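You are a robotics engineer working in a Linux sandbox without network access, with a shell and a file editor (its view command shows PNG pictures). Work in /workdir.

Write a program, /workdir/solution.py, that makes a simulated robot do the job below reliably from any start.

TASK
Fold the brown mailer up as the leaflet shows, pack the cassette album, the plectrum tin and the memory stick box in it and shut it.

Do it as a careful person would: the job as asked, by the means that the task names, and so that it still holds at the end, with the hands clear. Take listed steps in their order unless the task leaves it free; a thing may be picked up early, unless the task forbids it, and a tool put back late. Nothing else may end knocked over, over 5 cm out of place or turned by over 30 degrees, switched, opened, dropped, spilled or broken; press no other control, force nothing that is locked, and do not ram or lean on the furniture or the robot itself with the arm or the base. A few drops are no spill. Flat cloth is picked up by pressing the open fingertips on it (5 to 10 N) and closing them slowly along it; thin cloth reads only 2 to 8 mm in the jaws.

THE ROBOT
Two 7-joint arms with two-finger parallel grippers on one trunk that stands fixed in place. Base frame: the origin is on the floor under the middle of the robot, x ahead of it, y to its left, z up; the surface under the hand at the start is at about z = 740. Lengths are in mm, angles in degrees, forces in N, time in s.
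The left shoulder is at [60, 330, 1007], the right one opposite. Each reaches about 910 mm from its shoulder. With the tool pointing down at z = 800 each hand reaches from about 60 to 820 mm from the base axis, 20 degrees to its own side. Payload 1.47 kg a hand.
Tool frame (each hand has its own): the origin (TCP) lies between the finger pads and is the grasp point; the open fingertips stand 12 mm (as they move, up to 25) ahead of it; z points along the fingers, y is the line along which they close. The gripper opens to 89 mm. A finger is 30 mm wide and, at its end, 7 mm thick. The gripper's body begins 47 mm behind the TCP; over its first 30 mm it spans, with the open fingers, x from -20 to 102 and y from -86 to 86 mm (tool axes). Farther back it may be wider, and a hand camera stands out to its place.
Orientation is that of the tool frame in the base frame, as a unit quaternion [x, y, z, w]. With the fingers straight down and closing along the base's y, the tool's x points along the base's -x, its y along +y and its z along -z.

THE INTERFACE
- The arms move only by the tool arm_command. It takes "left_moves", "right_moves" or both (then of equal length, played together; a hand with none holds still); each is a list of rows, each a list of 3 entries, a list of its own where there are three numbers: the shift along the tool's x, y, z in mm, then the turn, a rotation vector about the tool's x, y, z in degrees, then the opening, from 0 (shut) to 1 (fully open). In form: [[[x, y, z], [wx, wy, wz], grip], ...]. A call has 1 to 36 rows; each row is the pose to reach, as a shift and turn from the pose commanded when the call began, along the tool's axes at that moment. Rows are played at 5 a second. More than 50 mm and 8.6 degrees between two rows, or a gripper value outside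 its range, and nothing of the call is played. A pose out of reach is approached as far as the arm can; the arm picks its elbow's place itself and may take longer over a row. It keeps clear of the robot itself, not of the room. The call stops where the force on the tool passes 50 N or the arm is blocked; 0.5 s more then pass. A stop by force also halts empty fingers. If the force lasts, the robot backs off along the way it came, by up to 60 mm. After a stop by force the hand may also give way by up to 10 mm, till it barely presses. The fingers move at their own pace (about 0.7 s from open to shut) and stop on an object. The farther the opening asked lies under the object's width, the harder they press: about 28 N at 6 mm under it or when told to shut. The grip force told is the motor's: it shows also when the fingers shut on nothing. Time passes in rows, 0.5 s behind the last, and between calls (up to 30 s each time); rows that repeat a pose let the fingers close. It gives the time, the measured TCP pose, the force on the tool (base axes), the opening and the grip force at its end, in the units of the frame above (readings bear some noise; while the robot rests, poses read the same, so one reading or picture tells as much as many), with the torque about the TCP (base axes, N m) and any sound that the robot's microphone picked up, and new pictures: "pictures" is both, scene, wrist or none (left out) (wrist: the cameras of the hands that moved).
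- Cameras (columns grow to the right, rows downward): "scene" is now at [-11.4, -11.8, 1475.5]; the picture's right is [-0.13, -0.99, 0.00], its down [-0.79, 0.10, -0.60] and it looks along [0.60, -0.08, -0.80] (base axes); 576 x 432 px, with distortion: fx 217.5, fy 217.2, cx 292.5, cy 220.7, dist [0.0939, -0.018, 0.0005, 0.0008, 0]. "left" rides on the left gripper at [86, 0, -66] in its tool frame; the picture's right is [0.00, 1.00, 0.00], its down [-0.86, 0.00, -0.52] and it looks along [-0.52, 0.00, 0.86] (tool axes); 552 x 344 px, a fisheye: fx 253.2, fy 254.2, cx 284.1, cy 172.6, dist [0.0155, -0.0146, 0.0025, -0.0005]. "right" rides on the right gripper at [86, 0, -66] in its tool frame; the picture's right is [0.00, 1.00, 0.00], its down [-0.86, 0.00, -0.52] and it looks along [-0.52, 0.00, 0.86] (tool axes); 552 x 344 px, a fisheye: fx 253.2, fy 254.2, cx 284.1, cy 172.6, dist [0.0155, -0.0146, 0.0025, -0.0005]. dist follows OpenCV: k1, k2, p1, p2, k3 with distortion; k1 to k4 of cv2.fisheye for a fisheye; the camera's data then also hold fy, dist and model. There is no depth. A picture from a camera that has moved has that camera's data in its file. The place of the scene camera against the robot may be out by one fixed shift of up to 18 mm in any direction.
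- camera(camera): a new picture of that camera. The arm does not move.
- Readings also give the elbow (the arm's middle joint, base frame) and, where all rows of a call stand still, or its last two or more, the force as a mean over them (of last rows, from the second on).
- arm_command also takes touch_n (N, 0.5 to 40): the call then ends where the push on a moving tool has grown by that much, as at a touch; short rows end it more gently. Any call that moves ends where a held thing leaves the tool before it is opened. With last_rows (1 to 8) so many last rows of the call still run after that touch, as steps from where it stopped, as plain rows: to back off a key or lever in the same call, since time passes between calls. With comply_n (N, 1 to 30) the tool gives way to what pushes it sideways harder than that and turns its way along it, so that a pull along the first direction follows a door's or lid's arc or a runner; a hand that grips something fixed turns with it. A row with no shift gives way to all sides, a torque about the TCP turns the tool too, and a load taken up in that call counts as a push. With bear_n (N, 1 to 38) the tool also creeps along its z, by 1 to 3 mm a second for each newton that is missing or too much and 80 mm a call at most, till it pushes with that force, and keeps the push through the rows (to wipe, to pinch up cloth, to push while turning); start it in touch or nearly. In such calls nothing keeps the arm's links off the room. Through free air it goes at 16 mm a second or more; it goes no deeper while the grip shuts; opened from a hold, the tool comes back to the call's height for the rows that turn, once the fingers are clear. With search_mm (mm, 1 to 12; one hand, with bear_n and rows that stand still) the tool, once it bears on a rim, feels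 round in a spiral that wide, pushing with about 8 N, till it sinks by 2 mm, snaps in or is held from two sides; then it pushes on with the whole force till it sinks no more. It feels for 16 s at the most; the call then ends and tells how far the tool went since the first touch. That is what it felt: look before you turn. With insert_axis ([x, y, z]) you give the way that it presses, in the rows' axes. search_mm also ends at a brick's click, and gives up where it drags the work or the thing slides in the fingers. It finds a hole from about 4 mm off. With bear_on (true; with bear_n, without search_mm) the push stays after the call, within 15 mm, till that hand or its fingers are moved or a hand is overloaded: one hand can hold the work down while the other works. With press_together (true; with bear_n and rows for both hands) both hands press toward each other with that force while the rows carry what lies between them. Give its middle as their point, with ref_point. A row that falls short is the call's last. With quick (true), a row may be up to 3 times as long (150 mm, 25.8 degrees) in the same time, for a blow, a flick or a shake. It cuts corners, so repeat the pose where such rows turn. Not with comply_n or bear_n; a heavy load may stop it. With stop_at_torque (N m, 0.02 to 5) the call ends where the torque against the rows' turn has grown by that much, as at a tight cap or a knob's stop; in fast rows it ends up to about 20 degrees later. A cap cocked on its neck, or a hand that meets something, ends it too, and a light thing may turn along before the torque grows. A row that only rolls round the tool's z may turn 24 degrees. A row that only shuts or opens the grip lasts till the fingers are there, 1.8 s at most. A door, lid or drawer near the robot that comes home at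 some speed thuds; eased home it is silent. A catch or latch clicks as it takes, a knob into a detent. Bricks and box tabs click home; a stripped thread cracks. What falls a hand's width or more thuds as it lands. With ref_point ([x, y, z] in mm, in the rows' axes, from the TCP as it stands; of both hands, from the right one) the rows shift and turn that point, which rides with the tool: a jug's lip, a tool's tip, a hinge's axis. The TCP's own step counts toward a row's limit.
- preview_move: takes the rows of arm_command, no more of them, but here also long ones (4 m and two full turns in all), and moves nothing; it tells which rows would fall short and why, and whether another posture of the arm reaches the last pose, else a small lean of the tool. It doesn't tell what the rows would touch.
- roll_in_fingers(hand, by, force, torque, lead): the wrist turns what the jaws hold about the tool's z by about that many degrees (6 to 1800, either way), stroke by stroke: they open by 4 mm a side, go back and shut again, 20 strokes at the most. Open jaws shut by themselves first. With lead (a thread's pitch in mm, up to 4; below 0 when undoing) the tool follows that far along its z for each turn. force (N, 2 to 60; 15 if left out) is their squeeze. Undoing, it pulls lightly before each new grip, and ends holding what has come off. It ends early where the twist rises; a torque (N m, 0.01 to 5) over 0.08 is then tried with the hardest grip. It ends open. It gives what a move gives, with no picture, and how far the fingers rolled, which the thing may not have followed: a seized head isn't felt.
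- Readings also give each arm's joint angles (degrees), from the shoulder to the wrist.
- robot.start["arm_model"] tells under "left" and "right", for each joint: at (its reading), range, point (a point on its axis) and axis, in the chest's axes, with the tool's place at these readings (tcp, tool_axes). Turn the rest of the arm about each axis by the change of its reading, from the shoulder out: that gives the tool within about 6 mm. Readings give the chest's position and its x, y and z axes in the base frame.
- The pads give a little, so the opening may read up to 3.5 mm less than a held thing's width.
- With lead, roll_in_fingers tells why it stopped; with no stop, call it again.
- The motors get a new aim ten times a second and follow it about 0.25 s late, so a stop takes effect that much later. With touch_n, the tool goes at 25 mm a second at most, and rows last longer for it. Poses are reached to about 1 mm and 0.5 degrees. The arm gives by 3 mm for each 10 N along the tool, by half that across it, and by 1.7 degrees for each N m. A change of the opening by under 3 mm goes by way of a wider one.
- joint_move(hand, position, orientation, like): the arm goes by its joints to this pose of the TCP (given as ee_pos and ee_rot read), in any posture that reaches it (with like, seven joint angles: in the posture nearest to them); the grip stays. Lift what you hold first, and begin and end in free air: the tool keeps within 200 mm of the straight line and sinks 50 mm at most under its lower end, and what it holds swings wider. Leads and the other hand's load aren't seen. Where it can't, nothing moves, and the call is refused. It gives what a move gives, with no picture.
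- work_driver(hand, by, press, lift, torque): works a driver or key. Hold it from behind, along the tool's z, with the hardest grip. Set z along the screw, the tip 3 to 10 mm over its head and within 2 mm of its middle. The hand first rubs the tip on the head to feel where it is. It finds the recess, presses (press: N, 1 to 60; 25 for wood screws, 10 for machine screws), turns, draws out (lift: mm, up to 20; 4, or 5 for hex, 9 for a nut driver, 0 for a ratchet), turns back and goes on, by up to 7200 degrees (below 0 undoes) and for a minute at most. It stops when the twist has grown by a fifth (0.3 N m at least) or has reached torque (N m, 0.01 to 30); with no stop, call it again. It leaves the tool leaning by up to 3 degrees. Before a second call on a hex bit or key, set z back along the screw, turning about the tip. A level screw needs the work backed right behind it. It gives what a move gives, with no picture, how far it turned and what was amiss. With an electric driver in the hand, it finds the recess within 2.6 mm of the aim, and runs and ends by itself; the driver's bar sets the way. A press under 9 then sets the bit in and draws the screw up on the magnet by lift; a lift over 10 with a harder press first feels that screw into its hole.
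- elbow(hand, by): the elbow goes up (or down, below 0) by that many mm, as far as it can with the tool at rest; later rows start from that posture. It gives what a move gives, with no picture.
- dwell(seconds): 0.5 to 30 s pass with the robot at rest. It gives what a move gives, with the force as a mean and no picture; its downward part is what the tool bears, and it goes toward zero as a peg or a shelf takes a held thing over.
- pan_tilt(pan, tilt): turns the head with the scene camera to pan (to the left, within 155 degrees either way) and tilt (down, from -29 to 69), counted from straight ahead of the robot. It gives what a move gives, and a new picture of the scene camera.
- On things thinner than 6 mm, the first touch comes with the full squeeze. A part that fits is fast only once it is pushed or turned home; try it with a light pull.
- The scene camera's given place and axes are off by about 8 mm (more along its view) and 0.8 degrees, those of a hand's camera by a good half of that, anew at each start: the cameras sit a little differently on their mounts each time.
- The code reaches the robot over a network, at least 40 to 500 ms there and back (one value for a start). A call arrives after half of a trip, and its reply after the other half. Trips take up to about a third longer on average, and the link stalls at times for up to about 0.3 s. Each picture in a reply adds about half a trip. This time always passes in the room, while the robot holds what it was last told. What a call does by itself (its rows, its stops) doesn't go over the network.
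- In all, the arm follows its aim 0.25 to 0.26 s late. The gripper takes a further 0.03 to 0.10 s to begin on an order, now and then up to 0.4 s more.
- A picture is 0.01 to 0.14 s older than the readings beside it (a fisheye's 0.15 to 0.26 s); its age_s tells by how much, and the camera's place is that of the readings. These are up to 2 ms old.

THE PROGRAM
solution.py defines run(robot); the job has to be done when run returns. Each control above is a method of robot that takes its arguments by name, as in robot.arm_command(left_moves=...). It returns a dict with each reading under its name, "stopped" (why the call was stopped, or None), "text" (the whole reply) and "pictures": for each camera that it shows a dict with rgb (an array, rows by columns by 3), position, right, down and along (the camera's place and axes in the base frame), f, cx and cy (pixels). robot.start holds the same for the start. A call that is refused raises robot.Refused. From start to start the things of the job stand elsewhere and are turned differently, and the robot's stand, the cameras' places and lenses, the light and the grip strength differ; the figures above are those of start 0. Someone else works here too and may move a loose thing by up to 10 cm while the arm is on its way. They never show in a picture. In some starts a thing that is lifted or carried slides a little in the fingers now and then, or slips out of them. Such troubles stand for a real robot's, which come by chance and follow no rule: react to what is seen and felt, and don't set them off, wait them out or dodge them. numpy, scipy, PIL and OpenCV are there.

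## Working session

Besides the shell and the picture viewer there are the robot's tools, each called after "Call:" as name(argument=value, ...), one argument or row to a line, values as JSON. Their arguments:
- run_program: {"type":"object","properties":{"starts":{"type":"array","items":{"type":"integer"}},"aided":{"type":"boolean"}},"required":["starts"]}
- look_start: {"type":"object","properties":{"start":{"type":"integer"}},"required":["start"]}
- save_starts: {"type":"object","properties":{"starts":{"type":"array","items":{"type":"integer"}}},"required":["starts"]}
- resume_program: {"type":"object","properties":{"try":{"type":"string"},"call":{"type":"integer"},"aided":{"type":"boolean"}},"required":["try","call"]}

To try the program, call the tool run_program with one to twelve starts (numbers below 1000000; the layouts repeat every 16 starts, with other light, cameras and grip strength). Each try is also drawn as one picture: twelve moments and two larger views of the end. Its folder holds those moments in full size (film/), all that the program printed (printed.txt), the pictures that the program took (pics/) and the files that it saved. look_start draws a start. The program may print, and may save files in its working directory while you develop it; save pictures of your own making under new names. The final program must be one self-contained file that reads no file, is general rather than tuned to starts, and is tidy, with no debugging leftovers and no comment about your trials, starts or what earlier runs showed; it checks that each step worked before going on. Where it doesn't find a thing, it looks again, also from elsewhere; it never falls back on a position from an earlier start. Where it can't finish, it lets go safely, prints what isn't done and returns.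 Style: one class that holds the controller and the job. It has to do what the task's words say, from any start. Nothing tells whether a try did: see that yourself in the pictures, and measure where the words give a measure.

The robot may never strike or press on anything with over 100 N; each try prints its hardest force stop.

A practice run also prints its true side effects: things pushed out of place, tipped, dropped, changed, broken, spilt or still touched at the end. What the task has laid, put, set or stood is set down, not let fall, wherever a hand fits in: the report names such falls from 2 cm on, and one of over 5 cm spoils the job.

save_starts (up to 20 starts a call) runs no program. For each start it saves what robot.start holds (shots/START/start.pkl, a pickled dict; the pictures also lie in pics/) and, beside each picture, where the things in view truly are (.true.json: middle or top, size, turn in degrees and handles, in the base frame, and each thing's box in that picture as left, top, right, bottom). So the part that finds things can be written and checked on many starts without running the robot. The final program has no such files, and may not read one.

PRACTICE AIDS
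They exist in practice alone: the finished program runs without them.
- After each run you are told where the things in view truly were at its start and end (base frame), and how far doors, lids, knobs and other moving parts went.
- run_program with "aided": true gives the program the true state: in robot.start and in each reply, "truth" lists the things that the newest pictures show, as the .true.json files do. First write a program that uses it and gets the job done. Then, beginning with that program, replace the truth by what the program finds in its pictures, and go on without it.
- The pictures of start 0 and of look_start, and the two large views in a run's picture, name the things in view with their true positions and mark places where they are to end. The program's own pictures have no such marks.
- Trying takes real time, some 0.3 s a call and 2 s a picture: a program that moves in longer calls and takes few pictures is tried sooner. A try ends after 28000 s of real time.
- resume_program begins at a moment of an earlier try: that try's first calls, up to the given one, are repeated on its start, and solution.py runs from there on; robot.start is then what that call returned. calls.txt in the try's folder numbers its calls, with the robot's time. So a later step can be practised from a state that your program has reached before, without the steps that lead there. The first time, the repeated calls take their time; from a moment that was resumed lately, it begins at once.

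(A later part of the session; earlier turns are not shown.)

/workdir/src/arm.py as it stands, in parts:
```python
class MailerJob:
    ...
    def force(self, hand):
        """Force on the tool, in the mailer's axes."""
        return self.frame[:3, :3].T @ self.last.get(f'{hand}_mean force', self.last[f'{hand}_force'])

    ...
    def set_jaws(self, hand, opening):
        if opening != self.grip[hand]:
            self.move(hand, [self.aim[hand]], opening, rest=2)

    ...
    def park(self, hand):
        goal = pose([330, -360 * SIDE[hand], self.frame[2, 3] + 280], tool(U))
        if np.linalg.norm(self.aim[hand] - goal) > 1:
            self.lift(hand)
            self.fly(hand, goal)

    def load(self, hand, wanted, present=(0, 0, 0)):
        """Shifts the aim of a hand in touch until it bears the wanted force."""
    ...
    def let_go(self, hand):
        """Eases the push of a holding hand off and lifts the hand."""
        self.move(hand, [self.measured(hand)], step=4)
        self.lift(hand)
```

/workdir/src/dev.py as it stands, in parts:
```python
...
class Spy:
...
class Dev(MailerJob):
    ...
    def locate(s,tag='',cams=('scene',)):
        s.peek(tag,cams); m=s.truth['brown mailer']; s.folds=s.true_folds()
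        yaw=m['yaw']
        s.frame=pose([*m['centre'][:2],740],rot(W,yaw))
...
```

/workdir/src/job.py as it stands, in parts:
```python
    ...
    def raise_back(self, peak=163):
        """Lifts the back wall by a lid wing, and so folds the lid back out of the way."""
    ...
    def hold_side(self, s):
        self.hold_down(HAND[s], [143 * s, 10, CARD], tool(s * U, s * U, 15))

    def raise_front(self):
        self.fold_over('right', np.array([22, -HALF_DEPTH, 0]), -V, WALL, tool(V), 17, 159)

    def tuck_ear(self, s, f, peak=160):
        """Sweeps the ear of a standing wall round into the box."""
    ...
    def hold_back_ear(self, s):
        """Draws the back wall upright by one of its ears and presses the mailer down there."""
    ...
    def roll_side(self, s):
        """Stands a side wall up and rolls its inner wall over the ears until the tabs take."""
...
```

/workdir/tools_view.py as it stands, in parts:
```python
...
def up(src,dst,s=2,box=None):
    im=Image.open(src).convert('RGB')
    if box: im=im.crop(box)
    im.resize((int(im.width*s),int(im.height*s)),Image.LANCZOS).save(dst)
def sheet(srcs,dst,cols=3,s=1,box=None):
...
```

```bash
cd /workdir; cat src/job.py src/dev.py x1.py; cat mk.sh
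```

```text
    # --------------------------------------------------------------- folding

    def pry(self, hand, hinge, out, length, axes, angle=42):
        """Raises a flat panel by pushing the fingertips against its free edge."""
        def edge(radius, slope):
            return self.at(hinge + out * (radius * cos(slope) + 15) + (radius * sin(slope) + 0.3) * W, axes)

        self.approach(hand, hinge + out * (length + 22) + 7 * W, axes)
        radius = length - 4
        self.move(hand, [edge(length + 6, -0.5), edge(length, -0.5), edge(radius, 0)], step=2, rest=4)
        for _ in range(3):
            missing = 10.5 - self.force(hand) @ out
            if missing < 1.2:
                break
            radius -= min(4.0, 0.7 * missing)
            self.move(hand, [edge(radius, 0)], step=2, rest=4)
        self.note('pry', radius - length, self.force(hand), self.fingertip(hand))
        self.move(hand, [edge(radius, slope) for slope in np.linspace(0, angle, 31)[1:]], rest=5)
        self.note('top', self.force(hand), self.fingertip(hand))
        self.move(hand, [self.shifted(hand, out * (length * (1 - cos(angle)) + 14))], step=8)

    def fold_over(self, hand, hinge, out, length, axes, start, peak):
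        """Pushes a raised panel over to the peak angle, holds it there and lets it come back."""
        below = min(0.2 * length, max(3.0, length * sin(start)))

        def beside(angle):
            height = max(1.0, length * sin(angle) + MID - below * (1 - angle / 600))
            return self.at(hinge + out * (length * cos(angle) + MID * sin(angle) + 14.5) + height * W, axes)

        def upon(angle, gap=0.0):
            along, normal = out * cos(angle) + W * sin(angle), out * sin(angle) - W * cos(angle)
            return self.at(hinge + MID * W + 0.8 * length * along + (MID + gap) * normal + 15 * out, axes)

        first = hinge + out * (length + 22) + 4 * W
        if np.linalg.norm(self.fingertip(hand) - first) > length:
            self.approach(hand, first, axes)
        else:
            self.move(hand, [self.at(first, axes)], step=12)
        self.move(hand, [beside(angle) for angle in np.linspace(8, 85, 12)]
                  + [upon(angle) for angle in np.linspace(95, peak, 9)], step=8, rest=2)
        self.wait(SET_TIME)
        self.note('peak', self.force(hand), self.fingertip(hand), look=True)
        self.move(hand, [upon(angle, 2) for angle in np.linspace(peak, 78, 8)], step=12)
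        self.lift(hand)

    def fold_wing(self, s):
        worker, holder, axes = HAND[s], HAND[-s], tool(s * U)
        hinge = np.array([77.0 * s, 194, 0])
        self.hold_down(holder, [-32 * s, 162, CARD], tool(-s * U, -V, 30), -3 * s * U)
        self.pry(worker, hinge, s * U, 67.5, axes)
        self.fold_over(worker, hinge, s * U, 67.5, axes, 17, 164)
        self.let_go(holder)

    def pry_front(self):
        self.hold_down('left', [0, 5, CARD], tool(V, V / 3 - U, 28), 4 * V)
        self.pry('right', np.array([20, -HALF_DEPTH, 0]), -V, WALL, tool(V))
        self.lift('right')
        self.let_go('left')

    def raise_back(self, peak=163):
        """Lifts the back wall by a lid wing, and so folds the lid back out of the way."""
        def pinch(angle):
            tilt = rot(U, max(0, angle - 137))
            lid = np.array([77, HALF_DEPTH + WALL * cos(angle), MID + WALL * sin(angle)])
            return self.at(lid + tilt @ [0, 38, 14.5], tilt @ tool(V), 3)

        self.hold_down('left', [-45, -35, CARD], tool(-U, -V - U / 4, 27))
        self.approach('right', np.array([73, 169.5, 18]), tool(V), 40)
        self.move('right', [pinch(0)], 0, step=2, rest=6)
        self.note('pinch', self.last['right_opening'], self.force('right'))
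        self.move('right', [pinch(angle) for angle in np.linspace(0, peak, 30)[1:]], rest=2)
        self.wait(SET_TIME)
        self.note('peak', self.force('right'), self.fingertip('right'), look=True)
        self.move('right', [pinch(angle) for angle in np.linspace(peak, 92, 14)[1:]], rest=2)
        self.set_jaws('right', 40)
        self.lift('right')
        self.let_go('left')

    def hold_side(self, s):
        self.hold_down(HAND[s], [143 * s, 10, CARD], tool(s * U, s * U, 15))

    def raise_front(self):
        self.fold_over('right', np.array([22, -HALF_DEPTH, 0]), -V, WALL, tool(V), 17, 159)

    def tuck_ear(self, s, f, peak=160):
        """Sweeps the ear of a standing wall round into the box."""
        hand, wall = HAND[s], 'back' if f > 0 else 'front'
        name, axes = f'{hand} {wall} ear', tool(V, s * U, 35)

        def touching(angle, gap=0.0):
            if angle < 0:
                return np.array([s * (121 + 0.3 * angle), f * (HALF_DEPTH + 16.5 - 52 * sin(angle)), 19])
            return against({wall: self.folds[wall], name: angle}, name, s * 121, f * (HALF_DEPTH + 18), axes, gap)

        start = min(self.folds[name] - 20, 20)
        self.approach(hand, touching(max(start, -70)) + 4 * f * V, axes)
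        self.move(hand, [self.at(touching(angle), axes) for angle in np.arange(peak, start, -10)[::-1]],
                  step=10, rest=2)
        self.wait(SET_TIME)
        self.note('peak', self.force(hand), self.fingertip(hand), look=True)
        self.move(hand, [self.at(touching(angle, 1), axes) for angle in np.linspace(peak, 85, 7)[1:]], step=12)
        self.lift(hand)

    def hold_back_ear(self, s):
        """Draws the back wall upright by one of its ears and presses the mailer down there."""
        hand, axes = HAND[s], tool(s * U, s * U, 22)

        def corner(angle):
            return apply(panels({'back': angle, f'{hand} back ear': 90})[f'{hand} back ear'][0], [112 * s, 128, MID])

        start = self.folds['back']
        self.park(HAND[-s])
        self.approach(hand, corner(start) + 8 * W, axes)
        self.move(hand, [self.shifted(hand, -16 * W)], step=1.5, touch_n=2)
        self.note('ear top', self.fingertip(hand) - corner(start))
        self.move(hand, [self.shifted(hand, corner(angle) - corner(start) - 4 * W)
                         for angle in np.linspace(start, 92, 6)], step=3)
        self.load(hand, 28 * W - 3 * s * -U, self.force(hand))
        self.note('held', self.force(hand), self.fingertip(hand), look=True)

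    def roll_side(self, s):
        """Stands a side wall up and rolls its inner wall over the ears until the tabs take."""
        hand, axes, v = HAND[s], tool(s * U), 5.0
        name = f'{hand} inner'

        def touching(outer, roll, along):
            place = panels({f'{hand} outer': outer, f'{hand} roll': roll})[name][0]
            if outer + roll < 90:
                point = apply(place, [244 * s, v, 0]) - (74 - along) * W
                return self.at([point[0] + 14.5 * s, v, max(point[2], 1)], axes)
            corner = 15 if outer + roll <= 180 else -15
            return self.at(apply(place, [(170 + along) * s, v, 0]) + corner * s * U, axes)

        self.pry(hand, np.array([166.7 * s, v, 0]), s * U, 77.3, axes, 55)
        self.note('pried', look=True)
        self.move(hand, [self.at([266 * s, v, 4], axes)], step=12)
        keys = np.array([(0, 10, 58), (0, 21, 58), (12, 39, 58), (30, 46, 58), (45, 48, 56), (70, 52, 54),
                         (92, 58, 56), (92, 87.9, 62)])
        self.move(hand, [touching(*key) for key in keys[:5]], step=8); self.note('a', self.force(hand), look=True)
        self.move(hand, [touching(*key) for key in keys[5:7]], step=8); self.note('b', self.force(hand), look=True)
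        self.move(hand, [touching(92, roll, along) for roll, along in ((72, 59), (87.9, 62), (105, 39), (120, 46))], step=8)
        self.note('c', self.force(hand), look=True)
        self.move(hand, [touching(90, roll, along) for roll, along in ((135, 50), (150, 54), (165, 57))], step=6)
        self.note('d', self.force(hand), look=True)
        self.move(hand, [touching(90, 180, 58)], step=3, rest=3)
        self.note('e', self.force(hand), self.fingertip(hand), look=True)
        for _ in range(3):
            self.move(hand, [self.shifted(hand, 3 * s * U)], step=2, rest=3)
            self.note('f', self.force(hand), self.fingertip(hand), look=True)
            if -s * self.force(hand)[0] > 10:
                break
        self.move(hand, [self.shifted(hand, -25 * s * U)], step=8)
        self.note('off', look=True)

np.set_printoptions(precision=1,suppress=True,linewidth=200)
NAMES={'front wall':'front','back wall':'back','tuck flap':'flap','lid flap':'flap'}
class Spy:
    def __init__(s,r): s.r=r; s.n=0; s.start=r.start; s.Refused=r.Refused
    def __getattr__(s,k):
        f=getattr(s.r,k)
        def g(**kw):
            s.n+=1; r=f(**kw)
            for l in r.get('text','').split('\n'):
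                if 'out of reach' in l or 'fell short' in l or 'click' in l or 'thud' in l or 'sound' in l: print('  !',s.n,l[:150])
            return r
        return g
class Dev(MailerJob):
    def __init__(s,robot):
        super().__init__(Spy(robot)); s.truth={}; s.take(robot.start)
        for h in SIDE:
            o=robot.start[h+'_opening']; s.grip[h]=0.0 if o<5 else OPEN if o>87 else o
    def take(s,r):
        for t in r.get('truth',[]) or []: s.truth[t['name'].replace('brown mailer ','')]=t
    def true_folds(s):
        f={}
        for k,t in s.truth.items():
            if 'now' not in t: continue
            k=NAMES.get(k,k).replace('lid wing','wing').replace('outer wall','outer')
            if 'inner wall' in k or 'wall top' in k: k=k.split()[0]+' roll'; f[k]=f.get(k,0)+t['now']
            else: f[k]=t['now']
        return f
    def peek(s,tag='',cams=('scene',)):
        old=s.true_folds()
        for c in cams: s.take(s.robot.camera(camera=c))
        m=s.truth['brown mailer']; f=s.true_folds()
        print(s.robot.n,tag,'t=%.0f'%s.last['t'],m['centre'],m['yaw'],m['tilt'],{''.join(w[0] for w in k.split()):round(v,1) for k,v in sorted(f.items()) if abs(v-old.get(k,0))>0.5})
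    def locate(s,tag='',cams=('scene',)):
        s.peek(tag,cams); m=s.truth['brown mailer']; s.folds=s.true_folds()
        yaw=m['yaw']
        s.frame=pose([*m['centre'][:2],740],rot(W,yaw))
    def note(s,*a,look=False):
        print(s.robot.n,*[np.round(x,1) if not isinstance(x,str) else x for x in a])
        if look: s.peek('   ')
def run(robot):
    j=Dev(robot); j.locate()
    j.pry_front(); j.locate('front pry')
    j.raise_back(); j.locate('back')
    j.hold_side(-1); j.raise_front(); j.locate('front')
    j.tuck_ear(1,-1); j.locate('ear'); j.tuck_ear(1,1); j.locate('ear'); j.let_go('left')
    j.hold_side(1)
    j.tuck_ear(-1,-1); j.locate('ear'); j.tuck_ear(-1,1); j.locate('ear'); j.let_go('right'); j.park('left'); j.park('right'); j.locate('ears done')
    j.hold_back_ear(1); j.locate(); j.roll_side(-1)
#!/bin/sh
cat src/head.py src/arm.py src/job.py src/dev.py "$@" > solution.py; python3 -m py_compile solution.py
```

```bash
cd /workdir; ls runs | tail -8; ls runs/036*; cat runs/036*/printed.txt | tail -40; tail -25 runs/036*/calls.txt
```

```text
029_start1
030_start1
031_start1
032_start1
033_start1
034_start1
035_start1
036_start1
calls.txt
film
film.png
pics
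printed.txt
solution.py
1  t=131 [441.0, -30.0, 742.0] -99.0 0 {}
13 pry -6.3 [ -1.4 -13.4   3.3] [  20.3 -146.3    0.1]
14 top [  1.5 -13.2   6.6] [  20.5 -129.4   47.5]
19 front pry t=176 [441.0, -30.0, 742.0] -99.0 0 {'f': 15.4}
29 pinch 3.2 [-2.   0.5  1.2]
31 peak [3.3 3.2 7.4] [78.2 16.  59.5]
32     t=214 [438.0, -31.0, 741.0] -100.0 0 {'b': 154.7, 'lbe': -56.7, 'l': -136.0, 'rbe': -56.7, 'rw': 90.1}
Traceback (most recent call last):
  File "solution.py", line 502, in run
    j.raise_back(); j.locate('back')
    ~~~~~~~~~~~~^^
  File "solution.py", line 380, in raise_back
    self.set_jaws('right', 40)
    ~~~~~~~~~~~~~^^^^^^^^^^^^^
  File "solution.py", line 236, in set_jaws
    self.move(hand, [self.aim[hand]], opening, rest=2)
    ~~~~~~~~~^^^^^^^^^^^^^^^^^^^^^^^^^^^^^^^^^^^^^^^^^
  File "solution.py", line 232, in move
    return self.move_both({hand: poses}, openings=None if opening is None else {hand: opening}, **options)
           ~~~~~~~~~~~~~~^^^^^^^^^^^^^^^^^^^^^^^^^^^^^^^^^^^^^^^^^^^^^^^^^^^^^^^^^^^^^^^^^^^^^^^^^^^^^^^^^
  File "solution.py", line 226, in move_both
    raise RuntimeError(f"an arm was stopped: {self.last['stopped']}")
RuntimeError: an arm was stopped: stopped in row 1 (left hand): the force on the tool passed its limit at 50 N (the readings are from after the stop); the commanded pose is now the measured one
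64 153.8 s arm_command
65 155.5 s arm_command
66 159.2 s arm_command
67 161.1 s arm_command
68 168.8 s arm_command
69 170.5 s arm_command
70 172.4 s arm_command
71 174.3 s arm_command
72 176.3 s arm_command
73 176.6 s camera
74 179.2 s joint_move
75 182.9 s joint_move
76 184.8 s arm_command
77 186.5 s arm_command
78 188.7 s arm_command
79 191.2 s arm_command
80 194.3 s joint_move
81 196.9 s arm_command
82 198.6 s arm_command
83 201.1 s arm_command
84 208.1 s arm_command
85 213.8 s dwell
86 213.9 s camera
87 217.8 s arm_command
88 218.7 s arm_command
```

```bash
cd /workdir; grep -l bear_on runs/*/solution.py old/* *.py 2>/dev/null | head -30; grep -n bear_on lib.py ops.py | head
```

```text
runs/007_start1/solution.py
runs/008_start1/solution.py
runs/010_start1/solution.py
runs/011_start1/solution.py
runs/012_start1/solution.py
runs/013_start1/solution.py
runs/014_start1/solution.py
runs/015_start1/solution.py
runs/016_start15/solution.py
runs/017_start1/solution.py
runs/018_start1/solution.py
runs/019_start5/solution.py
runs/020_start1/solution.py
runs/021_start1/solution.py
runs/022_start1/solution.py
runs/022_start12/solution.py
runs/022_start7/solution.py
runs/023_start1/solution.py
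runs/024_start1/solution.py
old/e11.py
old/e2.py
old/e4.py
old/e5.py
```

View /workdir/runs/036_start1/film.png

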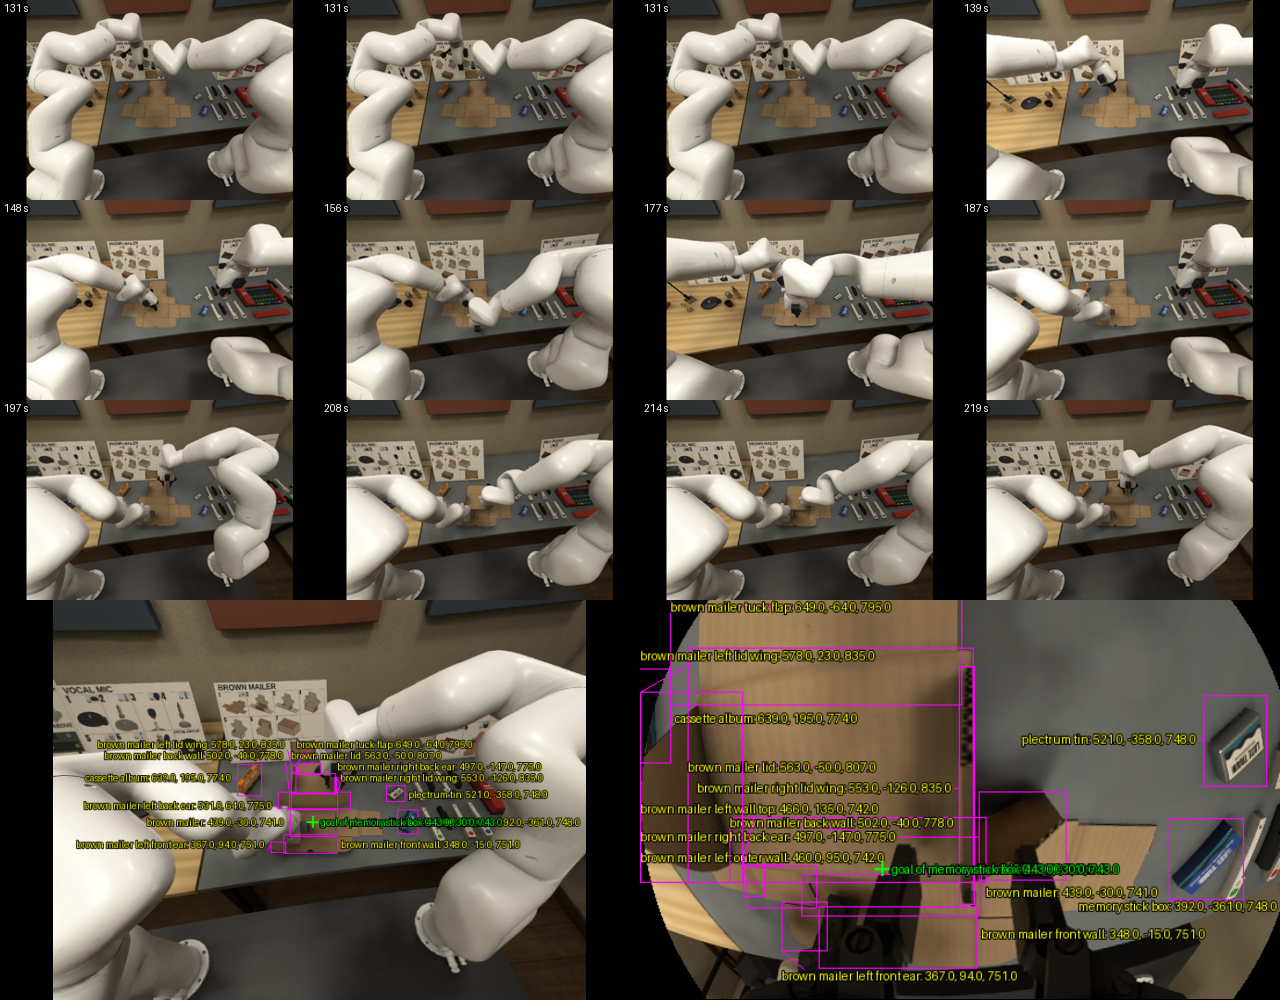

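```bash
cd /workdir; python3 - <<'E'
s=open('src/dev.py').read()
s=s.replace("s.n+=1; r=f(**kw)\n","s.n+=1; r=f(**kw)\n            if Spy.v and 'left_force' in r: print('   .',s.n,k,'+'.join(a[:1] for a in kw if 'moves' in a) or kw.get('hand','')[:1],'L',np.array(r['left_force']),np.array(r['left_ee_pos']),'R',np.array(r['right_force']))\n")
s=s.replace("class Spy:\n","class Spy:\n    v=False\n")
open('src/dev.py','w').write(s)
E
cat > x2.py <<'E'
def run(robot):
    j=Dev(robot); j.locate(); Spy.v=True
    j.raise_back(); j.locate('back')
E
./mk.sh x2.py
```

```text
(no output)
```

Call:
resume_program(
  try="036_start1",
  call=73,
  aided=true,
)

```text
start 1: the program crashed; ended at 217 s after 16 calls; force stops 1, the hardest at 50 N; side effects: order box is still touched; picture: runs/037_start1/film.png
truly, at the start (base frame, mm): brown mailer middle [440.0, -29.0, 741.0], turned -99.0 degrees; cassette album middle [639.0, 195.0, 774.0], turned -32.0 degrees; brown mailer inside top [444.0, -30.0, 743.0], turned -99.0 degrees; plectrum tin middle [521.0, -358.0, 748.0], turned 122.0 degrees; memory stick box middle [392.0, -361.0, 748.0], turned 141.0 degrees; brown mailer right inner wall middle [408.0, -234.0, 741.0], turned to 0.0 degrees (shut 90.0, open 0.0); brown mailer right wall top middle [414.0, -194.0, 741.0], turned to 0.0 degrees (shut 90.0, open 0.0); brown mailer right outer wall middle [421.0, -154.0, 741.0], turned to -0.0 degrees (shut 90.0, open 0.0); brown mailer right back ear middle [515.0, -153.0, 741.0], turned to 0.0 degrees (shut 90.0, open 0.0); brown mailer left front ear middle [365.0, 94.0, 741.0], turned to -0.0 degrees (shut 90.0, open 0.0); brown mailer right front ear middle [332.0, -124.0, 741.0],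 turned to -0.0 degrees (shut 90.0, open 0.0); brown mailer left outer wall middle [459.0, 95.0, 741.0], turned to -0.0 degrees (shut 90.0, open 0.0); brown mailer front wall middle [347.0, -15.0, 741.0], turned to -0.0 degrees (shut 90.0, open 0.0); brown mailer left wall top middle [466.0, 135.0, 741.0], turned to 0.0 degrees (shut 90.0, open 0.0); green-dot piano key middle [370.0, -441.0, 748.0], turned -88.0 degrees; brown mailer right lid wing middle [608.0, -162.0, 741.0], turned to 0.0 degrees (shut 90.0, open 0.0)
truly, at the end (base frame, mm): brown mailer middle [440.0, -30.0, 741.0], turned -99.0 degrees; cassette album middle [639.0, 195.0, 774.0], turned -32.0 degrees; brown mailer inside top [444.0, -30.0, 743.0], turned -99.0 degrees; plectrum tin middle [521.0, -358.0, 748.0], turned 122.0 degrees; memory stick box middle [392.0, -361.0, 748.0], turned 141.0 degrees; brown mailer right lid wing middle [554.0, -127.0, 833.0], turned to 90.2 degrees (shut 90.0, open 0.0); brown mailer front wall middle [349.0, -15.0, 751.0], turned to 15.4 degrees (shut 90.0, open 0.0); brown mailer left front ear middle [368.0, 94.0, 751.0], turned to 0.0 degrees (shut 90.0, open 0.0); brown mailer right back ear middle [497.0, -147.0, 775.0], turned to -30.9 degrees (shut 90.0, open 0.0); brown mailer left outer wall middle [460.0, 95.0, 742.0], turned to 0.1 degrees (shut 90.0, open 0.0); brown mailer lid middle [562.0, -50.0, 805.0], turned to -90.2 degrees (shut 90.0, open 0.0); brown mailer back wall middle [502.0, -40.0, 779.0], turned to 79.5 degrees (shut 90.0, open 0.0); brown mailer left wall top middle [467.0, 135.0, 742.0], turned to -0.0 degrees (shut 90.0, open 0.0); brown mailer left back ear middle [532.0, 63.0, 775.0], turned to -30.9 degrees (shut 90.0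, open 0.0); brown mailer right outer wall middle [419.0, -154.0, 742.0], turned to 0.2 degrees (shut 90.0, open 0.0); brown mailer left lid wing middle [579.0, 22.0, 832.0], turned to 96.7 degrees (shut 90.0, open 0.0)
truly, parts that move: brown mailer right inner wall turns from 90 (shut) to 0 (open) degrees: 0 at the start, 0 to 0 on the way, 0 at the end; brown mailer right wall top turns from 90 (shut) to 0 (open) degrees: 0 at the start, 0 to 0 on the way, -0 at the end; brown mailer right outer wall turns from 90 (shut) to 0 (open) degrees: -0 at the start, -0 to 0.2 on the way, 0.2 at the end; brown mailer right back ear turns from 90 (shut) to 0 (open) degrees: 0 at the start, -58.2 to 0.2 on the way, -30.9 at the end; brown mailer left front ear turns from 90 (shut) to 0 (open) degrees: -0 at the start, -0 to -0 on the way, 0 at the end; brown mailer right front ear turns from 90 (shut) to 0 (open) degrees: -0 at the start, -0 to -0 on the way, 0 at the end; brown mailer left outer wall turns from 90 (shut) to 0 (open) degrees: -0 at the start, -0 to 1.6 on the way, 0.1 at the end; brown mailer front wall turns from 90 (shut) to 0 (open) degrees: -0 at the start, -0 to 39.3 on the way, 15.4 at the end
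1  t=176 [441.0, -30.0, 741.0] -99.0 0 {}
   . 2 joint_move r L [ 0.2 -0.2  0.5] [445.4 -21.6 968.2] R [ 0.3 -0.3 -0.4]
   . 3 joint_move l L [ 0.6  0.1 -0.6] [403.2  23.7 971.9] R [ 0.  -0.5 -0.2]
   . 4 arm_command l L [-1.  -0.7  0.2] [404.9  22.8 834.5] R [ 1.1  0.5 -0.3]
   . 5 arm_command l L [-0.2  1.  -0.2] [403.5  23.7 775.4] R [0.8 0.2 0.2]
   . 6 arm_command l L [-0.5 -0.5  0.5] [403.4  23.5 768.2] R [ 0.5  0.2 -1. ]
   . 7 arm_command l L [-0.8  1.5 28.1] [403.1  24.4 766.2] R [ 0.4 -0.4  0.3]
   . 8 joint_move r L [-0.9  1.8 27.7] [403.1  24.4 766.2] R [-0.4 -0.6 -0.6]
   . 9 arm_command r L [-0.6  1.5 28.5] [403.1  24.4 766.2] R [-0.2  0.  -0.4]
   . 10 arm_command r L [-0.5  2.1 28. ] [403.1  24.4 766.2] R [ 0.5  0.6 -0.1]
   . 11 arm_command r L [-0.6  1.3 28.6] [403.1  24.4 766.2] R [1.4 1.7 3. ]
11 pinch 3.2 [-2.1  0.3  2.6]
   . 12 arm_command r L [-2.6  0.9 28.6] [402.2  23.9 766. ] R [ 4.5 -5.6 12.4]
   . 13 dwell  L [-1.8  1.2 27.9] [402.2  23.9 766. ] R [ 4.3 -3.5  5.4]
13 peak [3.4 4.7 6.5] [78.1 16.4 58.4]
14     t=212 [439.0, -31.0, 741.0] -100.0 0 {'b': 155.1, 'lbe': -58.2, 'l': -138.1, 'rbe': -58.2, 'rw': 90.3}
   . 15 arm_command r L [-2.7  2.6 32.8] [402.4  24.3 767.2] R [ 1.1  0.1 -6.6]
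   . 16 arm_command r L [-1.2 -0.1  3.8] [402.4  24.5 767.2] R [-0.2  0.   0.2]
Traceback (most recent call last):
  File "solution.py", line 503, in run
    j.raise_back(); j.locate('back')
    ~~~~~~~~~~~~^^
  File "solution.py", line 380, in raise_back
    self.set_jaws('right', 40)
    ~~~~~~~~~~~~~^^^^^^^^^^^^^
  File "solution.py", line 236, in set_jaws
    self.move(hand, [self.aim[hand]], opening, rest=2)
    ~~~~~~~~~^^^^^^^^^^^^^^^^^^^^^^^^^^^^^^^^^^^^^^^^^
  File "solution.py", line 232, in move
    return self.move_both({hand: poses}, openings=None if opening is None else {hand: opening}, **options)
           ~~~~~~~~~~~~~~^^^^^^^^^^^^^^^^^^^^^^^^^^^^^^^^^^^^^^^^^^^^^^^^^^^^^^^^^^^^^^^^^^^^^^^^^^^^^^^^^
  File "solution.py", line 226, in move_both
    raise RuntimeError(f"an arm was stopped: {self.last['stopped']}")
RuntimeError: an arm was stopped: stopped in row 1 (left hand): the force on the tool passed its limit at 50 N (the readings are from after the stop); the commanded pose is now the measured one
```

```bash
cd /workdir; python3 - <<'E'
s=open('src/job.py').read()
s=s.replace("""14)[1:]], rest=2)
        self.set_jaws('right', 40)""","""14)[1:]], rest=4)
        self.load('right', -W, self.force('right'))
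        self.set_jaws('right', 40)""")
s=s.replace("self.load('right', -W, self","self.load('right', W, self")
open('src/job.py','w').write(s)
E
cat > x1.py <<'E'
def run(robot):
    j=Dev(robot); j.locate()
    j.raise_back(); j.locate('back')
    j.hold_side(-1); j.raise_front(); j.locate('front')
    j.tuck_ear(1,-1); j.locate('ear'); j.tuck_ear(1,1); j.locate('ear'); j.let_go('left')
    j.hold_side(1)
    j.tuck_ear(-1,-1); j.locate('ear'); j.tuck_ear(-1,1); j.locate('ear'); j.let_go('right'); j.park('left'); j.park('right'); j.locate('ears done')
E
./mk.sh x1.py
```

```text
(no output)
```

Call:
resume_program(
  try="036_start1",
  call=73,
  aided=true,
)

```text
start 1: the program ran to its end; ended at 390 s after 91 calls; force stops 0; side effects: none; picture: runs/038_start1/film.png
truly, at the start (base frame, mm): brown mailer middle [440.0, -29.0, 741.0], turned -99.0 degrees; cassette album middle [639.0, 195.0, 774.0], turned -32.0 degrees; brown mailer inside top [444.0, -30.0, 743.0], turned -99.0 degrees; plectrum tin middle [521.0, -358.0, 748.0], turned 122.0 degrees; memory stick box middle [392.0, -361.0, 748.0], turned 141.0 degrees; brown mailer right inner wall middle [408.0, -234.0, 741.0], turned to 0.0 degrees (shut 90.0, open 0.0); brown mailer right wall top middle [414.0, -194.0, 741.0], turned to 0.0 degrees (shut 90.0, open 0.0); brown mailer right outer wall middle [421.0, -154.0, 741.0], turned to -0.0 degrees (shut 90.0, open 0.0); brown mailer right back ear middle [515.0, -153.0, 741.0], turned to 0.0 degrees (shut 90.0, open 0.0); brown mailer left front ear middle [365.0, 94.0, 741.0], turned to -0.0 degrees (shut 90.0, open 0.0); brown mailer right front ear middle [332.0, -124.0, 741.0], turned to -0.0 degrees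 (shut 90.0, open 0.0); brown mailer left outer wall middle [459.0, 95.0, 741.0], turned to -0.0 degrees (shut 90.0, open 0.0); brown mailer front wall middle [347.0, -15.0, 741.0], turned to -0.0 degrees (shut 90.0, open 0.0); brown mailer left wall top middle [466.0, 135.0, 741.0], turned to 0.0 degrees (shut 90.0, open 0.0); green-dot piano key middle [370.0, -441.0, 748.0], turned -88.0 degrees; brown mailer right lid wing middle [608.0, -162.0, 741.0], turned to 0.0 degrees (shut 90.0, open 0.0)
truly, at the end (base frame, mm): brown mailer middle [451.0, -31.0, 742.0], turned -96.0 degrees; cassette album middle [639.0, 195.0, 774.0], turned -32.0 degrees; brown mailer inside top [455.0, -32.0, 743.0], turned -96.0 degrees; plectrum tin middle [521.0, -358.0, 748.0], turned 122.0 degrees; memory stick box middle [392.0, -361.0, 748.0], turned 141.0 degrees; green-dot piano key middle [370.0, -441.0, 748.0], turned -88.0 degrees; black piano key middle [390.0, -492.0, 753.0], turned -89.0 degrees; brown mailer right inner wall middle [431.0, -237.0, 743.0], turned to 0.4 degrees (shut 90.0, open 0.0); red-dot piano key middle [370.0, -547.0, 748.0], turned -92.0 degrees; brown mailer right wall top middle [435.0, -197.0, 742.0], turned to 1.2 degrees (shut 90.0, open 0.0); microphone cradle middle [550.0, 440.0, 763.0], turned -90.0 degrees; yellow-dot piano key middle [540.0, -448.0, 748.0], turned -90.0 degrees; brown mailer right front ear middle [403.0, -111.0, 783.0], turned to 91.6 degrees (shut 90.0, open 0.0); brown mailer right outer wall middle [439.0, -157.0, 741.0], turned to -0.0 degrees (shut 90.0, open 0.0); brown mailer left inner wall middle [471.0, 175.0, 742.0], turned to -0.0 degrees (shut 90.0, open 0.0); blue-dot piano key middle [370.0, -601.0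, 748.0], turned -89.0 degrees
truly, parts that move: brown mailer right inner wall turns from 90 (shut) to 0 (open) degrees: 0 at the start, 0 to 0.4 on the way, 0.4 at the end; brown mailer right wall top turns from 90 (shut) to 0 (open) degrees: 0 at the start, 0 to 1.5 on the way, 1.2 at the end; brown mailer right outer wall turns from 90 (shut) to 0 (open) degrees: -0 at the start, -0.1 to 0.2 on the way, -0 at the end; brown mailer right back ear turns from 90 (shut) to 0 (open) degrees: 0 at the start, -55.3 to 157 on the way, 92.6 at the end; brown mailer left front ear turns from 90 (shut) to 0 (open) degrees: -0 at the start, -26.4 to 157.7 on the way, 92.7 at the end; brown mailer right front ear turns from 90 (shut) to 0 (open) degrees: -0 at the start, -26.4 to 156.2 on the way, 91.6 at the end; brown mailer left outer wall turns from 90 (shut) to 0 (open) degrees: -0 at the start, -0.1 to 2.1 on the way, 0 at the end; brown mailer front wall turns from 90 (shut) to 0 (open) degrees: -0 at the start, -0 to 147.8 on the way, 76.3 at the end
1  t=176 [441.0, -30.0, 741.0] -99.0 0 {}
11 pinch 3.4 [-2.  -0.5  2.8]
13 peak [4.3 4.1 7. ] [78.6 16.3 59.7]
14     t=212 [438.0, -31.0, 741.0] -100.0 0 {'b': 154.3, 'lbe': -55.3, 'l': -136.4, 'rbe': -55.3, 'rw': 90.2}
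23 back t=229 [440.0, -30.0, 741.0] -100.0 0 {'b': 78.5, 'lbe': -29.0, 'l': -88.8, 'rbe': -29.0}
36 peak [ 1.7 -1.6 13.2] [ 18.8 -13.3  31.8]
37     t=267 [451.0, -31.0, 741.0] -96.0 0 {'f': 147.8, 'lfe': -26.4, 'lr': 1.3, 'l': -87.9, 'rbe': -27.5, 'rfe': -26.4}
40 front t=272 [451.0, -31.0, 742.0] -96.0 0 {'f': 86.6, 'lfe': -11.1, 'rfe': -11.1}
45 peak [0.4 0.6 0.4] [ 57.6 -29.6  22.2]
46     t=289 [452.0, -31.0, 742.0] -96.0 0 {'f': 77.1, 'rfe': 155.9, 'rr': 0.7}
49 ear t=293 [452.0, -31.0, 742.0] -96.0 0 {'rfe': 91.7}
54 peak [-0.1 -0.8  0.1] [56.6 31.4 24.5]
55     t=312 [452.0, -31.0, 742.0] -96.0 0 {'rbe': 157.0}
58 ear t=316 [452.0, -31.0, 742.0] -96.0 0 {'l': -87.2, 'rbe': 92.7}
73 peak [-0.2  0.8  0.5] [-56.7 -33.1  24. ]
74     t=354 [451.0, -31.0, 742.0] -95.0 0 {'f': 78.0, 'lfe': 157.6, 'rr': 1.8}
77 ear t=358 [451.0, -31.0, 742.0] -95.0 0 {'f': 76.3, 'lfe': 92.7}
82 peak [-0.3 -0.6  0.5] [-57.6  33.8  24.8]
83     t=377 [451.0, -31.0, 742.0] -95.0 0 {'b': 68.3, 'lbe': 151.9}
86 ear t=381 [451.0, -31.0, 742.0] -95.0 0 {'lbe': 89.1, 'l': -86.5}
91 ears done t=390 [451.0, -31.0, 742.0] -96.0 0 {}
```

```bash
cd /workdir; tail -2 runs/038_start1/calls.txt; cat > x2.py <<'E'
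def run(robot):
    j=Dev(robot); j.locate(cams=('scene','left','right'))
    j.hold_back_ear(1); j.locate(); j.roll_side(-1)
E
./mk.sh x2.py
```

```text
163 389.9 s joint_move
164 390.1 s camera
```

Call:
resume_program(
  try="038_start1",
  call=164,
  aided=true,
)

```text
start 1: the program crashed; ended at 390 s after 3 calls; force stops 0; side effects: none; picture: runs/039_start1/film.png
truly, at the start (base frame, mm): brown mailer middle [440.0, -29.0, 741.0], turned -99.0 degrees; cassette album middle [639.0, 195.0, 774.0], turned -32.0 degrees; brown mailer inside top [444.0, -30.0, 743.0], turned -99.0 degrees; plectrum tin middle [521.0, -358.0, 748.0], turned 122.0 degrees; memory stick box middle [392.0, -361.0, 748.0], turned 141.0 degrees; brown mailer right inner wall middle [408.0, -234.0, 741.0], turned to 0.0 degrees (shut 90.0, open 0.0); brown mailer right wall top middle [414.0, -194.0, 741.0], turned to 0.0 degrees (shut 90.0, open 0.0); brown mailer right outer wall middle [421.0, -154.0, 741.0], turned to -0.0 degrees (shut 90.0, open 0.0); brown mailer right back ear middle [515.0, -153.0, 741.0], turned to 0.0 degrees (shut 90.0, open 0.0); brown mailer left front ear middle [365.0, 94.0, 741.0], turned to -0.0 degrees (shut 90.0, open 0.0); brown mailer right front ear middle [332.0, -124.0, 741.0], turned to -0.0 degrees (shut 90.0, open 0.0); brown mailer left outer wall middle [459.0, 95.0, 741.0], turned to -0.0 degrees (shut 90.0, open 0.0); brown mailer front wall middle [347.0, -15.0, 741.0], turned to -0.0 degrees (shut 90.0, open 0.0); brown mailer left wall top middle [466.0, 135.0, 741.0], turned to 0.0 degrees (shut 90.0, open 0.0); green-dot piano key middle [370.0, -441.0, 748.0], turned -88.0 degrees; brown mailer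 right lid wing middle [608.0, -162.0, 741.0], turned to 0.0 degrees (shut 90.0, open 0.0)
truly, at the end (base frame, mm): brown mailer middle [450.0, -30.0, 742.0], turned -96.0 degrees; cassette album middle [639.0, 195.0, 774.0], turned -32.0 degrees; brown mailer inside top [454.0, -31.0, 743.0], turned -96.0 degrees; plectrum tin middle [521.0, -358.0, 748.0], turned 122.0 degrees; memory stick box middle [392.0, -361.0, 748.0], turned 141.0 degrees; green-dot piano key middle [370.0, -441.0, 748.0], turned -88.0 degrees; black piano key middle [390.0, -492.0, 753.0], turned -89.0 degrees; brown mailer right inner wall middle [427.0, -236.0, 743.0], turned to 0.3 degrees (shut 90.0, open 0.0); red-dot piano key middle [370.0, -547.0, 748.0], turned -92.0 degrees; brown mailer right wall top middle [432.0, -196.0, 742.0], turned to 1.2 degrees (shut 90.0, open 0.0); microphone cradle middle [550.0, 440.0, 763.0], turned -90.0 degrees; yellow-dot piano key middle [540.0, -448.0, 748.0], turned -90.0 degrees; brown mailer right front ear middle [401.0, -110.0, 783.0], turned to 91.1 degrees (shut 90.0, open 0.0); brown mailer right outer wall middle [436.0, -155.0, 741.0], turned to -0.0 degrees (shut 90.0, open 0.0); brown mailer left inner wall middle [472.0, 176.0, 742.0], turned to -0.0 degrees (shut 90.0, open 0.0); blue-dot piano key middle [370.0, -601.0, 748.0], turned -89.0 degrees
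truly, parts that move: brown mailer right inner wall turns from 90 (shut) to 0 (open) degrees: 0 at the start, 0 to 0.3 on the way, 0.3 at the end; brown mailer right wall top turns from 90 (shut) to 0 (open) degrees: 0 at the start, 0 to 1.5 on the way, 1.2 at the end; brown mailer right outer wall turns from 90 (shut) to 0 (open) degrees: -0 at the start, -0.1 to -0 on the way, -0 at the end; brown mailer right back ear turns from 90 (shut) to 0 (open) degrees: 0 at the start, -57 to 160.8 on the way, 94.4 at the end; brown mailer left front ear turns from 90 (shut) to 0 (open) degrees: -0 at the start, -27.8 to 157.3 on the way, 92.2 at the end; brown mailer right front ear turns from 90 (shut) to 0 (open) degrees: -0 at the start, -27.8 to 155.5 on the way, 91.1 at the end; brown mailer left outer wall turns from 90 (shut) to 0 (open) degrees: -0 at the start, -0.1 to 1.7 on the way, 0 at the end; brown mailer front wall turns from 90 (shut) to 0 (open) degrees: -0 at the start, -0 to 148.6 on the way, 76.5 at the end
3  t=389 [450.0, -30.0, 742.0] -96.0 0 {}
Traceback (most recent call last):
  File "solution.py", line 504, in run
    j.hold_back_ear(1); j.locate(); j.roll_side(-1)
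    ~~~~~~~~~~~~~~~^^^
  File "solution.py", line 417, in hold_back_ear
    start = self.folds['back']
            ~~~~~~~~~~^^^^^^^^
KeyError: 'back'
```

```bash
cd /workdir; ls runs/039_start1/pics; cat tools_view.py | head -30
```

```text
204_scene.json
204_scene.png
205_scene.json
205_scene.png
206_left.json
206_left.png
207_right.json
207_right.png
import sys
from PIL import Image
def up(src,dst,s=2,box=None):
    im=Image.open(src).convert('RGB')
    if box: im=im.crop(box)
    im.resize((int(im.width*s),int(im.height*s)),Image.LANCZOS).save(dst)
def sheet(srcs,dst,cols=3,s=1,box=None):
    from PIL import ImageDraw
    ims=[Image.open(x).convert('RGB') for x in srcs]
    if box: ims=[i.crop(box) for i in ims]
    ims=[i.resize((int(i.width*s),int(i.height*s)),Image.LANCZOS) for i in ims]
    w=max(i.width for i in ims);h=max(i.height for i in ims)
    rows=(len(ims)+cols-1)//cols
    o=Image.new('RGB',(w*cols,h*rows))
    for k,i in enumerate(ims):
        o.paste(i,((k%cols)*w,(k//cols)*h))
        ImageDraw.Draw(o).text(((k%cols)*w+3,(k//cols)*h+3),'/'.join(srcs[k].split('/')[-3:]),fill=(255,255,0))
    o.save(dst)
```

```bash
cd /workdir; python3 -c "
from tools_view import *
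up('runs/039_start1/pics/205_scene.png','v/a.png',3,(170,130,430,330))"
```

```text
(no output)
```

View /workdir/v/a.png

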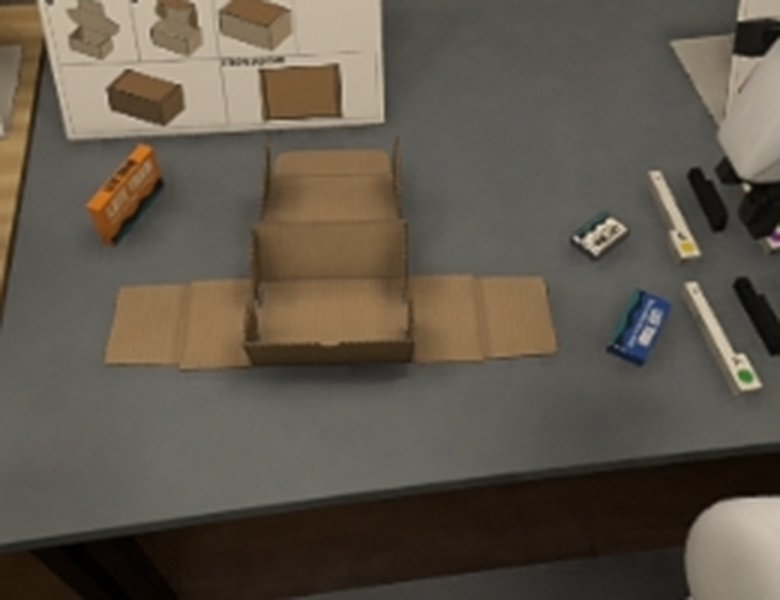

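```bash
cd /workdir; cat > x2.py <<'E'
def run(robot):
    j=Dev(robot); j.locate(); print(list(j.truth)); j.robot.pan_tilt(pan=0,tilt=48); j.locate(); print(j.folds); j.folds.setdefault('back',69)
    j.hold_back_ear(1); j.locate(); j.roll_side(-1)
E
./mk.sh x2.py
```

```text
(no output)
```

Call:
resume_program(
  try="038_start1",
  call=164,
  aided=true,
)

```text
start 1: the program ran to its end; ended at 462 s after 40 calls; force stops 0; side effects: none; picture: runs/040_start1/film.png
truly, at the start (base frame, mm): brown mailer middle [440.0, -29.0, 741.0], turned -99.0 degrees; cassette album middle [639.0, 195.0, 774.0], turned -32.0 degrees; brown mailer inside top [444.0, -30.0, 743.0], turned -99.0 degrees; plectrum tin middle [521.0, -358.0, 748.0], turned 122.0 degrees; memory stick box middle [392.0, -361.0, 748.0], turned 141.0 degrees; brown mailer right inner wall middle [408.0, -234.0, 741.0], turned to 0.0 degrees (shut 90.0, open 0.0); brown mailer right wall top middle [414.0, -194.0, 741.0], turned to 0.0 degrees (shut 90.0, open 0.0); brown mailer right outer wall middle [421.0, -154.0, 741.0], turned to -0.0 degrees (shut 90.0, open 0.0); brown mailer right back ear middle [515.0, -153.0, 741.0], turned to 0.0 degrees (shut 90.0, open 0.0); brown mailer left front ear middle [365.0, 94.0, 741.0], turned to -0.0 degrees (shut 90.0, open 0.0); brown mailer right front ear middle [332.0, -124.0, 741.0], turned to -0.0 degrees (shut 90.0, open 0.0); brown mailer left outer wall middle [459.0, 95.0, 741.0], turned to -0.0 degrees (shut 90.0, open 0.0); brown mailer front wall middle [347.0, -15.0, 741.0], turned to -0.0 degrees (shut 90.0, open 0.0); brown mailer left wall top middle [466.0, 135.0, 741.0], turned to 0.0 degrees (shut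 90.0, open 0.0); green-dot piano key middle [370.0, -441.0, 748.0], turned -88.0 degrees; brown mailer right lid wing middle [608.0, -162.0, 741.0], turned to 0.0 degrees (shut 90.0, open 0.0)
truly, at the end (base frame, mm): brown mailer middle [459.0, 58.0, 741.0], turned -96.0 degrees; cassette album middle [639.0, 195.0, 774.0], turned -32.0 degrees; brown mailer inside top [463.0, 58.0, 743.0], turned -96.0 degrees; plectrum tin middle [521.0, -358.0, 748.0], turned 122.0 degrees; memory stick box middle [392.0, -361.0, 748.0], turned 141.0 degrees; brown mailer right back ear middle [489.0, -28.0, 781.0], turned to 94.5 degrees (shut 90.0, open 0.0); brown mailer right front ear middle [411.0, -22.0, 782.0], turned to 90.7 degrees (shut 90.0, open 0.0); brown mailer back wall middle [522.0, 52.0, 779.0], turned to 80.0 degrees (shut 90.0, open 0.0); brown mailer right wall top middle [443.0, -108.0, 742.0], turned to 0.5 degrees (shut 90.0, open 0.0); brown mailer right inner wall middle [439.0, -148.0, 742.0], turned to -0.0 degrees (shut 90.0, open 0.0); brown mailer front wall middle [395.0, 64.0, 778.0], turned to 77.0 degrees (shut 90.0, open 0.0); brown mailer right outer wall middle [447.0, -67.0, 742.0], turned to 0.1 degrees (shut 90.0, open 0.0); brown mailer left back ear middle [505.0, 139.0, 781.0], turned to 89.7 degrees (shut 90.0, open 0.0); brown mailer lid middle [583.0, 46.0, 810.0], turned to -85.7 degrees (shut 90.0, open 0.0); brown mailer left front ear middle [428.0, 148.0, 782.0], turned to 87.6 degrees (shut 90.0, open 0.0); brown mailer right lid wing middle [578.0, -31.0, 838.0], turned to 90.1 degrees (shut 90.0, open 0.0)
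truly, parts that move: brown mailer right inner wall turns from 90 (shut) to 0 (open) degrees: 0 at the start, 0 to 0.3 on the way, -0 at the end; brown mailer right wall top turns from 90 (shut) to 0 (open) degrees: 0 at the start, 0 to 1.2 on the way, 0.5 at the end; brown mailer right outer wall turns from 90 (shut) to 0 (open) degrees: -0 at the start, -0 to 0.1 on the way, 0.1 at the end; brown mailer right back ear turns from 90 (shut) to 0 (open) degrees: 0 at the start, 0 to 107.3 on the way, 94.5 at the end; brown mailer left front ear turns from 90 (shut) to 0 (open) degrees: -0 at the start, -0 to 92.1 on the way, 87.6 at the end; brown mailer right front ear turns from 90 (shut) to 0 (open) degrees: -0 at the start, -0 to 91.1 on the way, 90.7 at the end; brown mailer left outer wall turns from 90 (shut) to 0 (open) degrees: -0 at the start, -0 to 90.4 on the way, 49.8 at the end; brown mailer front wall turns from 90 (shut) to 0 (open) degrees: -0 at the start, -0 to 77 on the way, 77 at the end
1  t=389 [450.0, -30.0, 742.0] -96.0 0 {}
['brown mailer', 'cassette album', 'inside', 'plectrum tin', 'memory stick box', 'green-dot piano key', 'black piano key', 'right inner wall', 'red-dot piano key', 'right wall top', 'microphone cradle', 'yellow-dot piano key', 'right front ear', 'right outer wall', 'left inner wall', 'blue-dot piano key']
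3  t=389 [450.0, -30.0, 742.0] -96.0 0 {}
{'right roll': 1.5, 'right front ear': 91.1, 'right outer': -0.0, 'left roll': 0.0}
7 ear top [ 0.1  1.1 -1.4]
11 held [ 2.1  1.3 26.1] [82.9 26.4 69.5]
12     t=410 [450.0, -30.0, 741.0] -96.0 0 {'b': 92.5, 'f': 76.5, 'lbe': 90.1, 'lw': 96.4, 'l': -86.4, 'rbe': 103.3, 'rw': 90.1}
13  t=410 [450.0, -30.0, 741.0] -96.0 0 {}
18 pry -7.3 [-11.8  -1.9   4. ] [-257.8    4.7    0. ]
19 top [-2.  -0.4  1.2] [-222.1    6.7   56.6]
20 pried
21     t=433 [450.0, -31.0, 741.0] -96.0 0 {'lr': 21.9, 'rbe': 106.1}
23 a [-1.1  0.2  0.2]
24     t=440 [450.0, -31.0, 741.0] -96.0 0 {'lo': 37.9, 'lr': 61.4, 'rbe': 106.9}
25 b [-0.6  0.1  0.6]
26     t=444 [450.0, -31.0, 741.0] -96.0 0 {'lfe': 92.1, 'lo': 85.6, 'lr': 69.8}
27 c [-0.4 -0.3  1.9]
28     t=447 [450.0, -31.0, 741.0] -96.0 0 {'b': 91.4, 'lbe': 93.1, 'lo': 90.4, 'lr': 119.8}
29 d [ 8.  -0.2  6.9]
30     t=450 [450.0, -30.0, 741.0] -96.0 0 {'lbe': 90.2, 'lfe': 89.7, 'lr': 157.2}
31 e [ 0.  -0.1 -0.1] [-64.9   5.2  18.6]
32     t=453 [459.0, 58.0, 741.0] -96.0 0 {'b': 80.0, 'lfe': 87.6, 'lo': 49.8, 'l': -85.7, 'rbe': 94.5, 'rr': 0.5}
33 f [0.2 0.2 0. ] [-67.6   5.5  18.4]
34     t=455 [459.0, 58.0, 741.0] -96.0 0 {}
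35 f [-0.3 -0.2  0.4] [-70.9   4.6  18.3]
36     t=457 [459.0, 58.0, 741.0] -96.0 0 {}
37 f [-0.2 -0.1  0. ] [-73.5   4.7  18. ]
38     t=459 [459.0, 58.0, 741.0] -96.0 0 {}
39 off
40     t=461 [459.0, 58.0, 741.0] -96.0 0 {}
```

```bash
cd /workdir; ls runs/040_start1/pics | grep png | tr '\n' ' '; python3 -c "
from tools_view import *
import glob
f=sorted(glob.glob('runs/040_start1/pics/*scene.png'))
sheet(f[6:12],'v/a.png',3,2.2,(190,150,390,320))"
```

```text
205_scene.png 206_scene.png 207_scene.png 208_scene.png 217_scene.png 218_scene.png 227_scene.png 230_scene.png 232_scene.png 234_scene.png 236_scene.png 238_scene.png 240_scene.png 242_scene.png 244_scene.png 246_scene.png 
```

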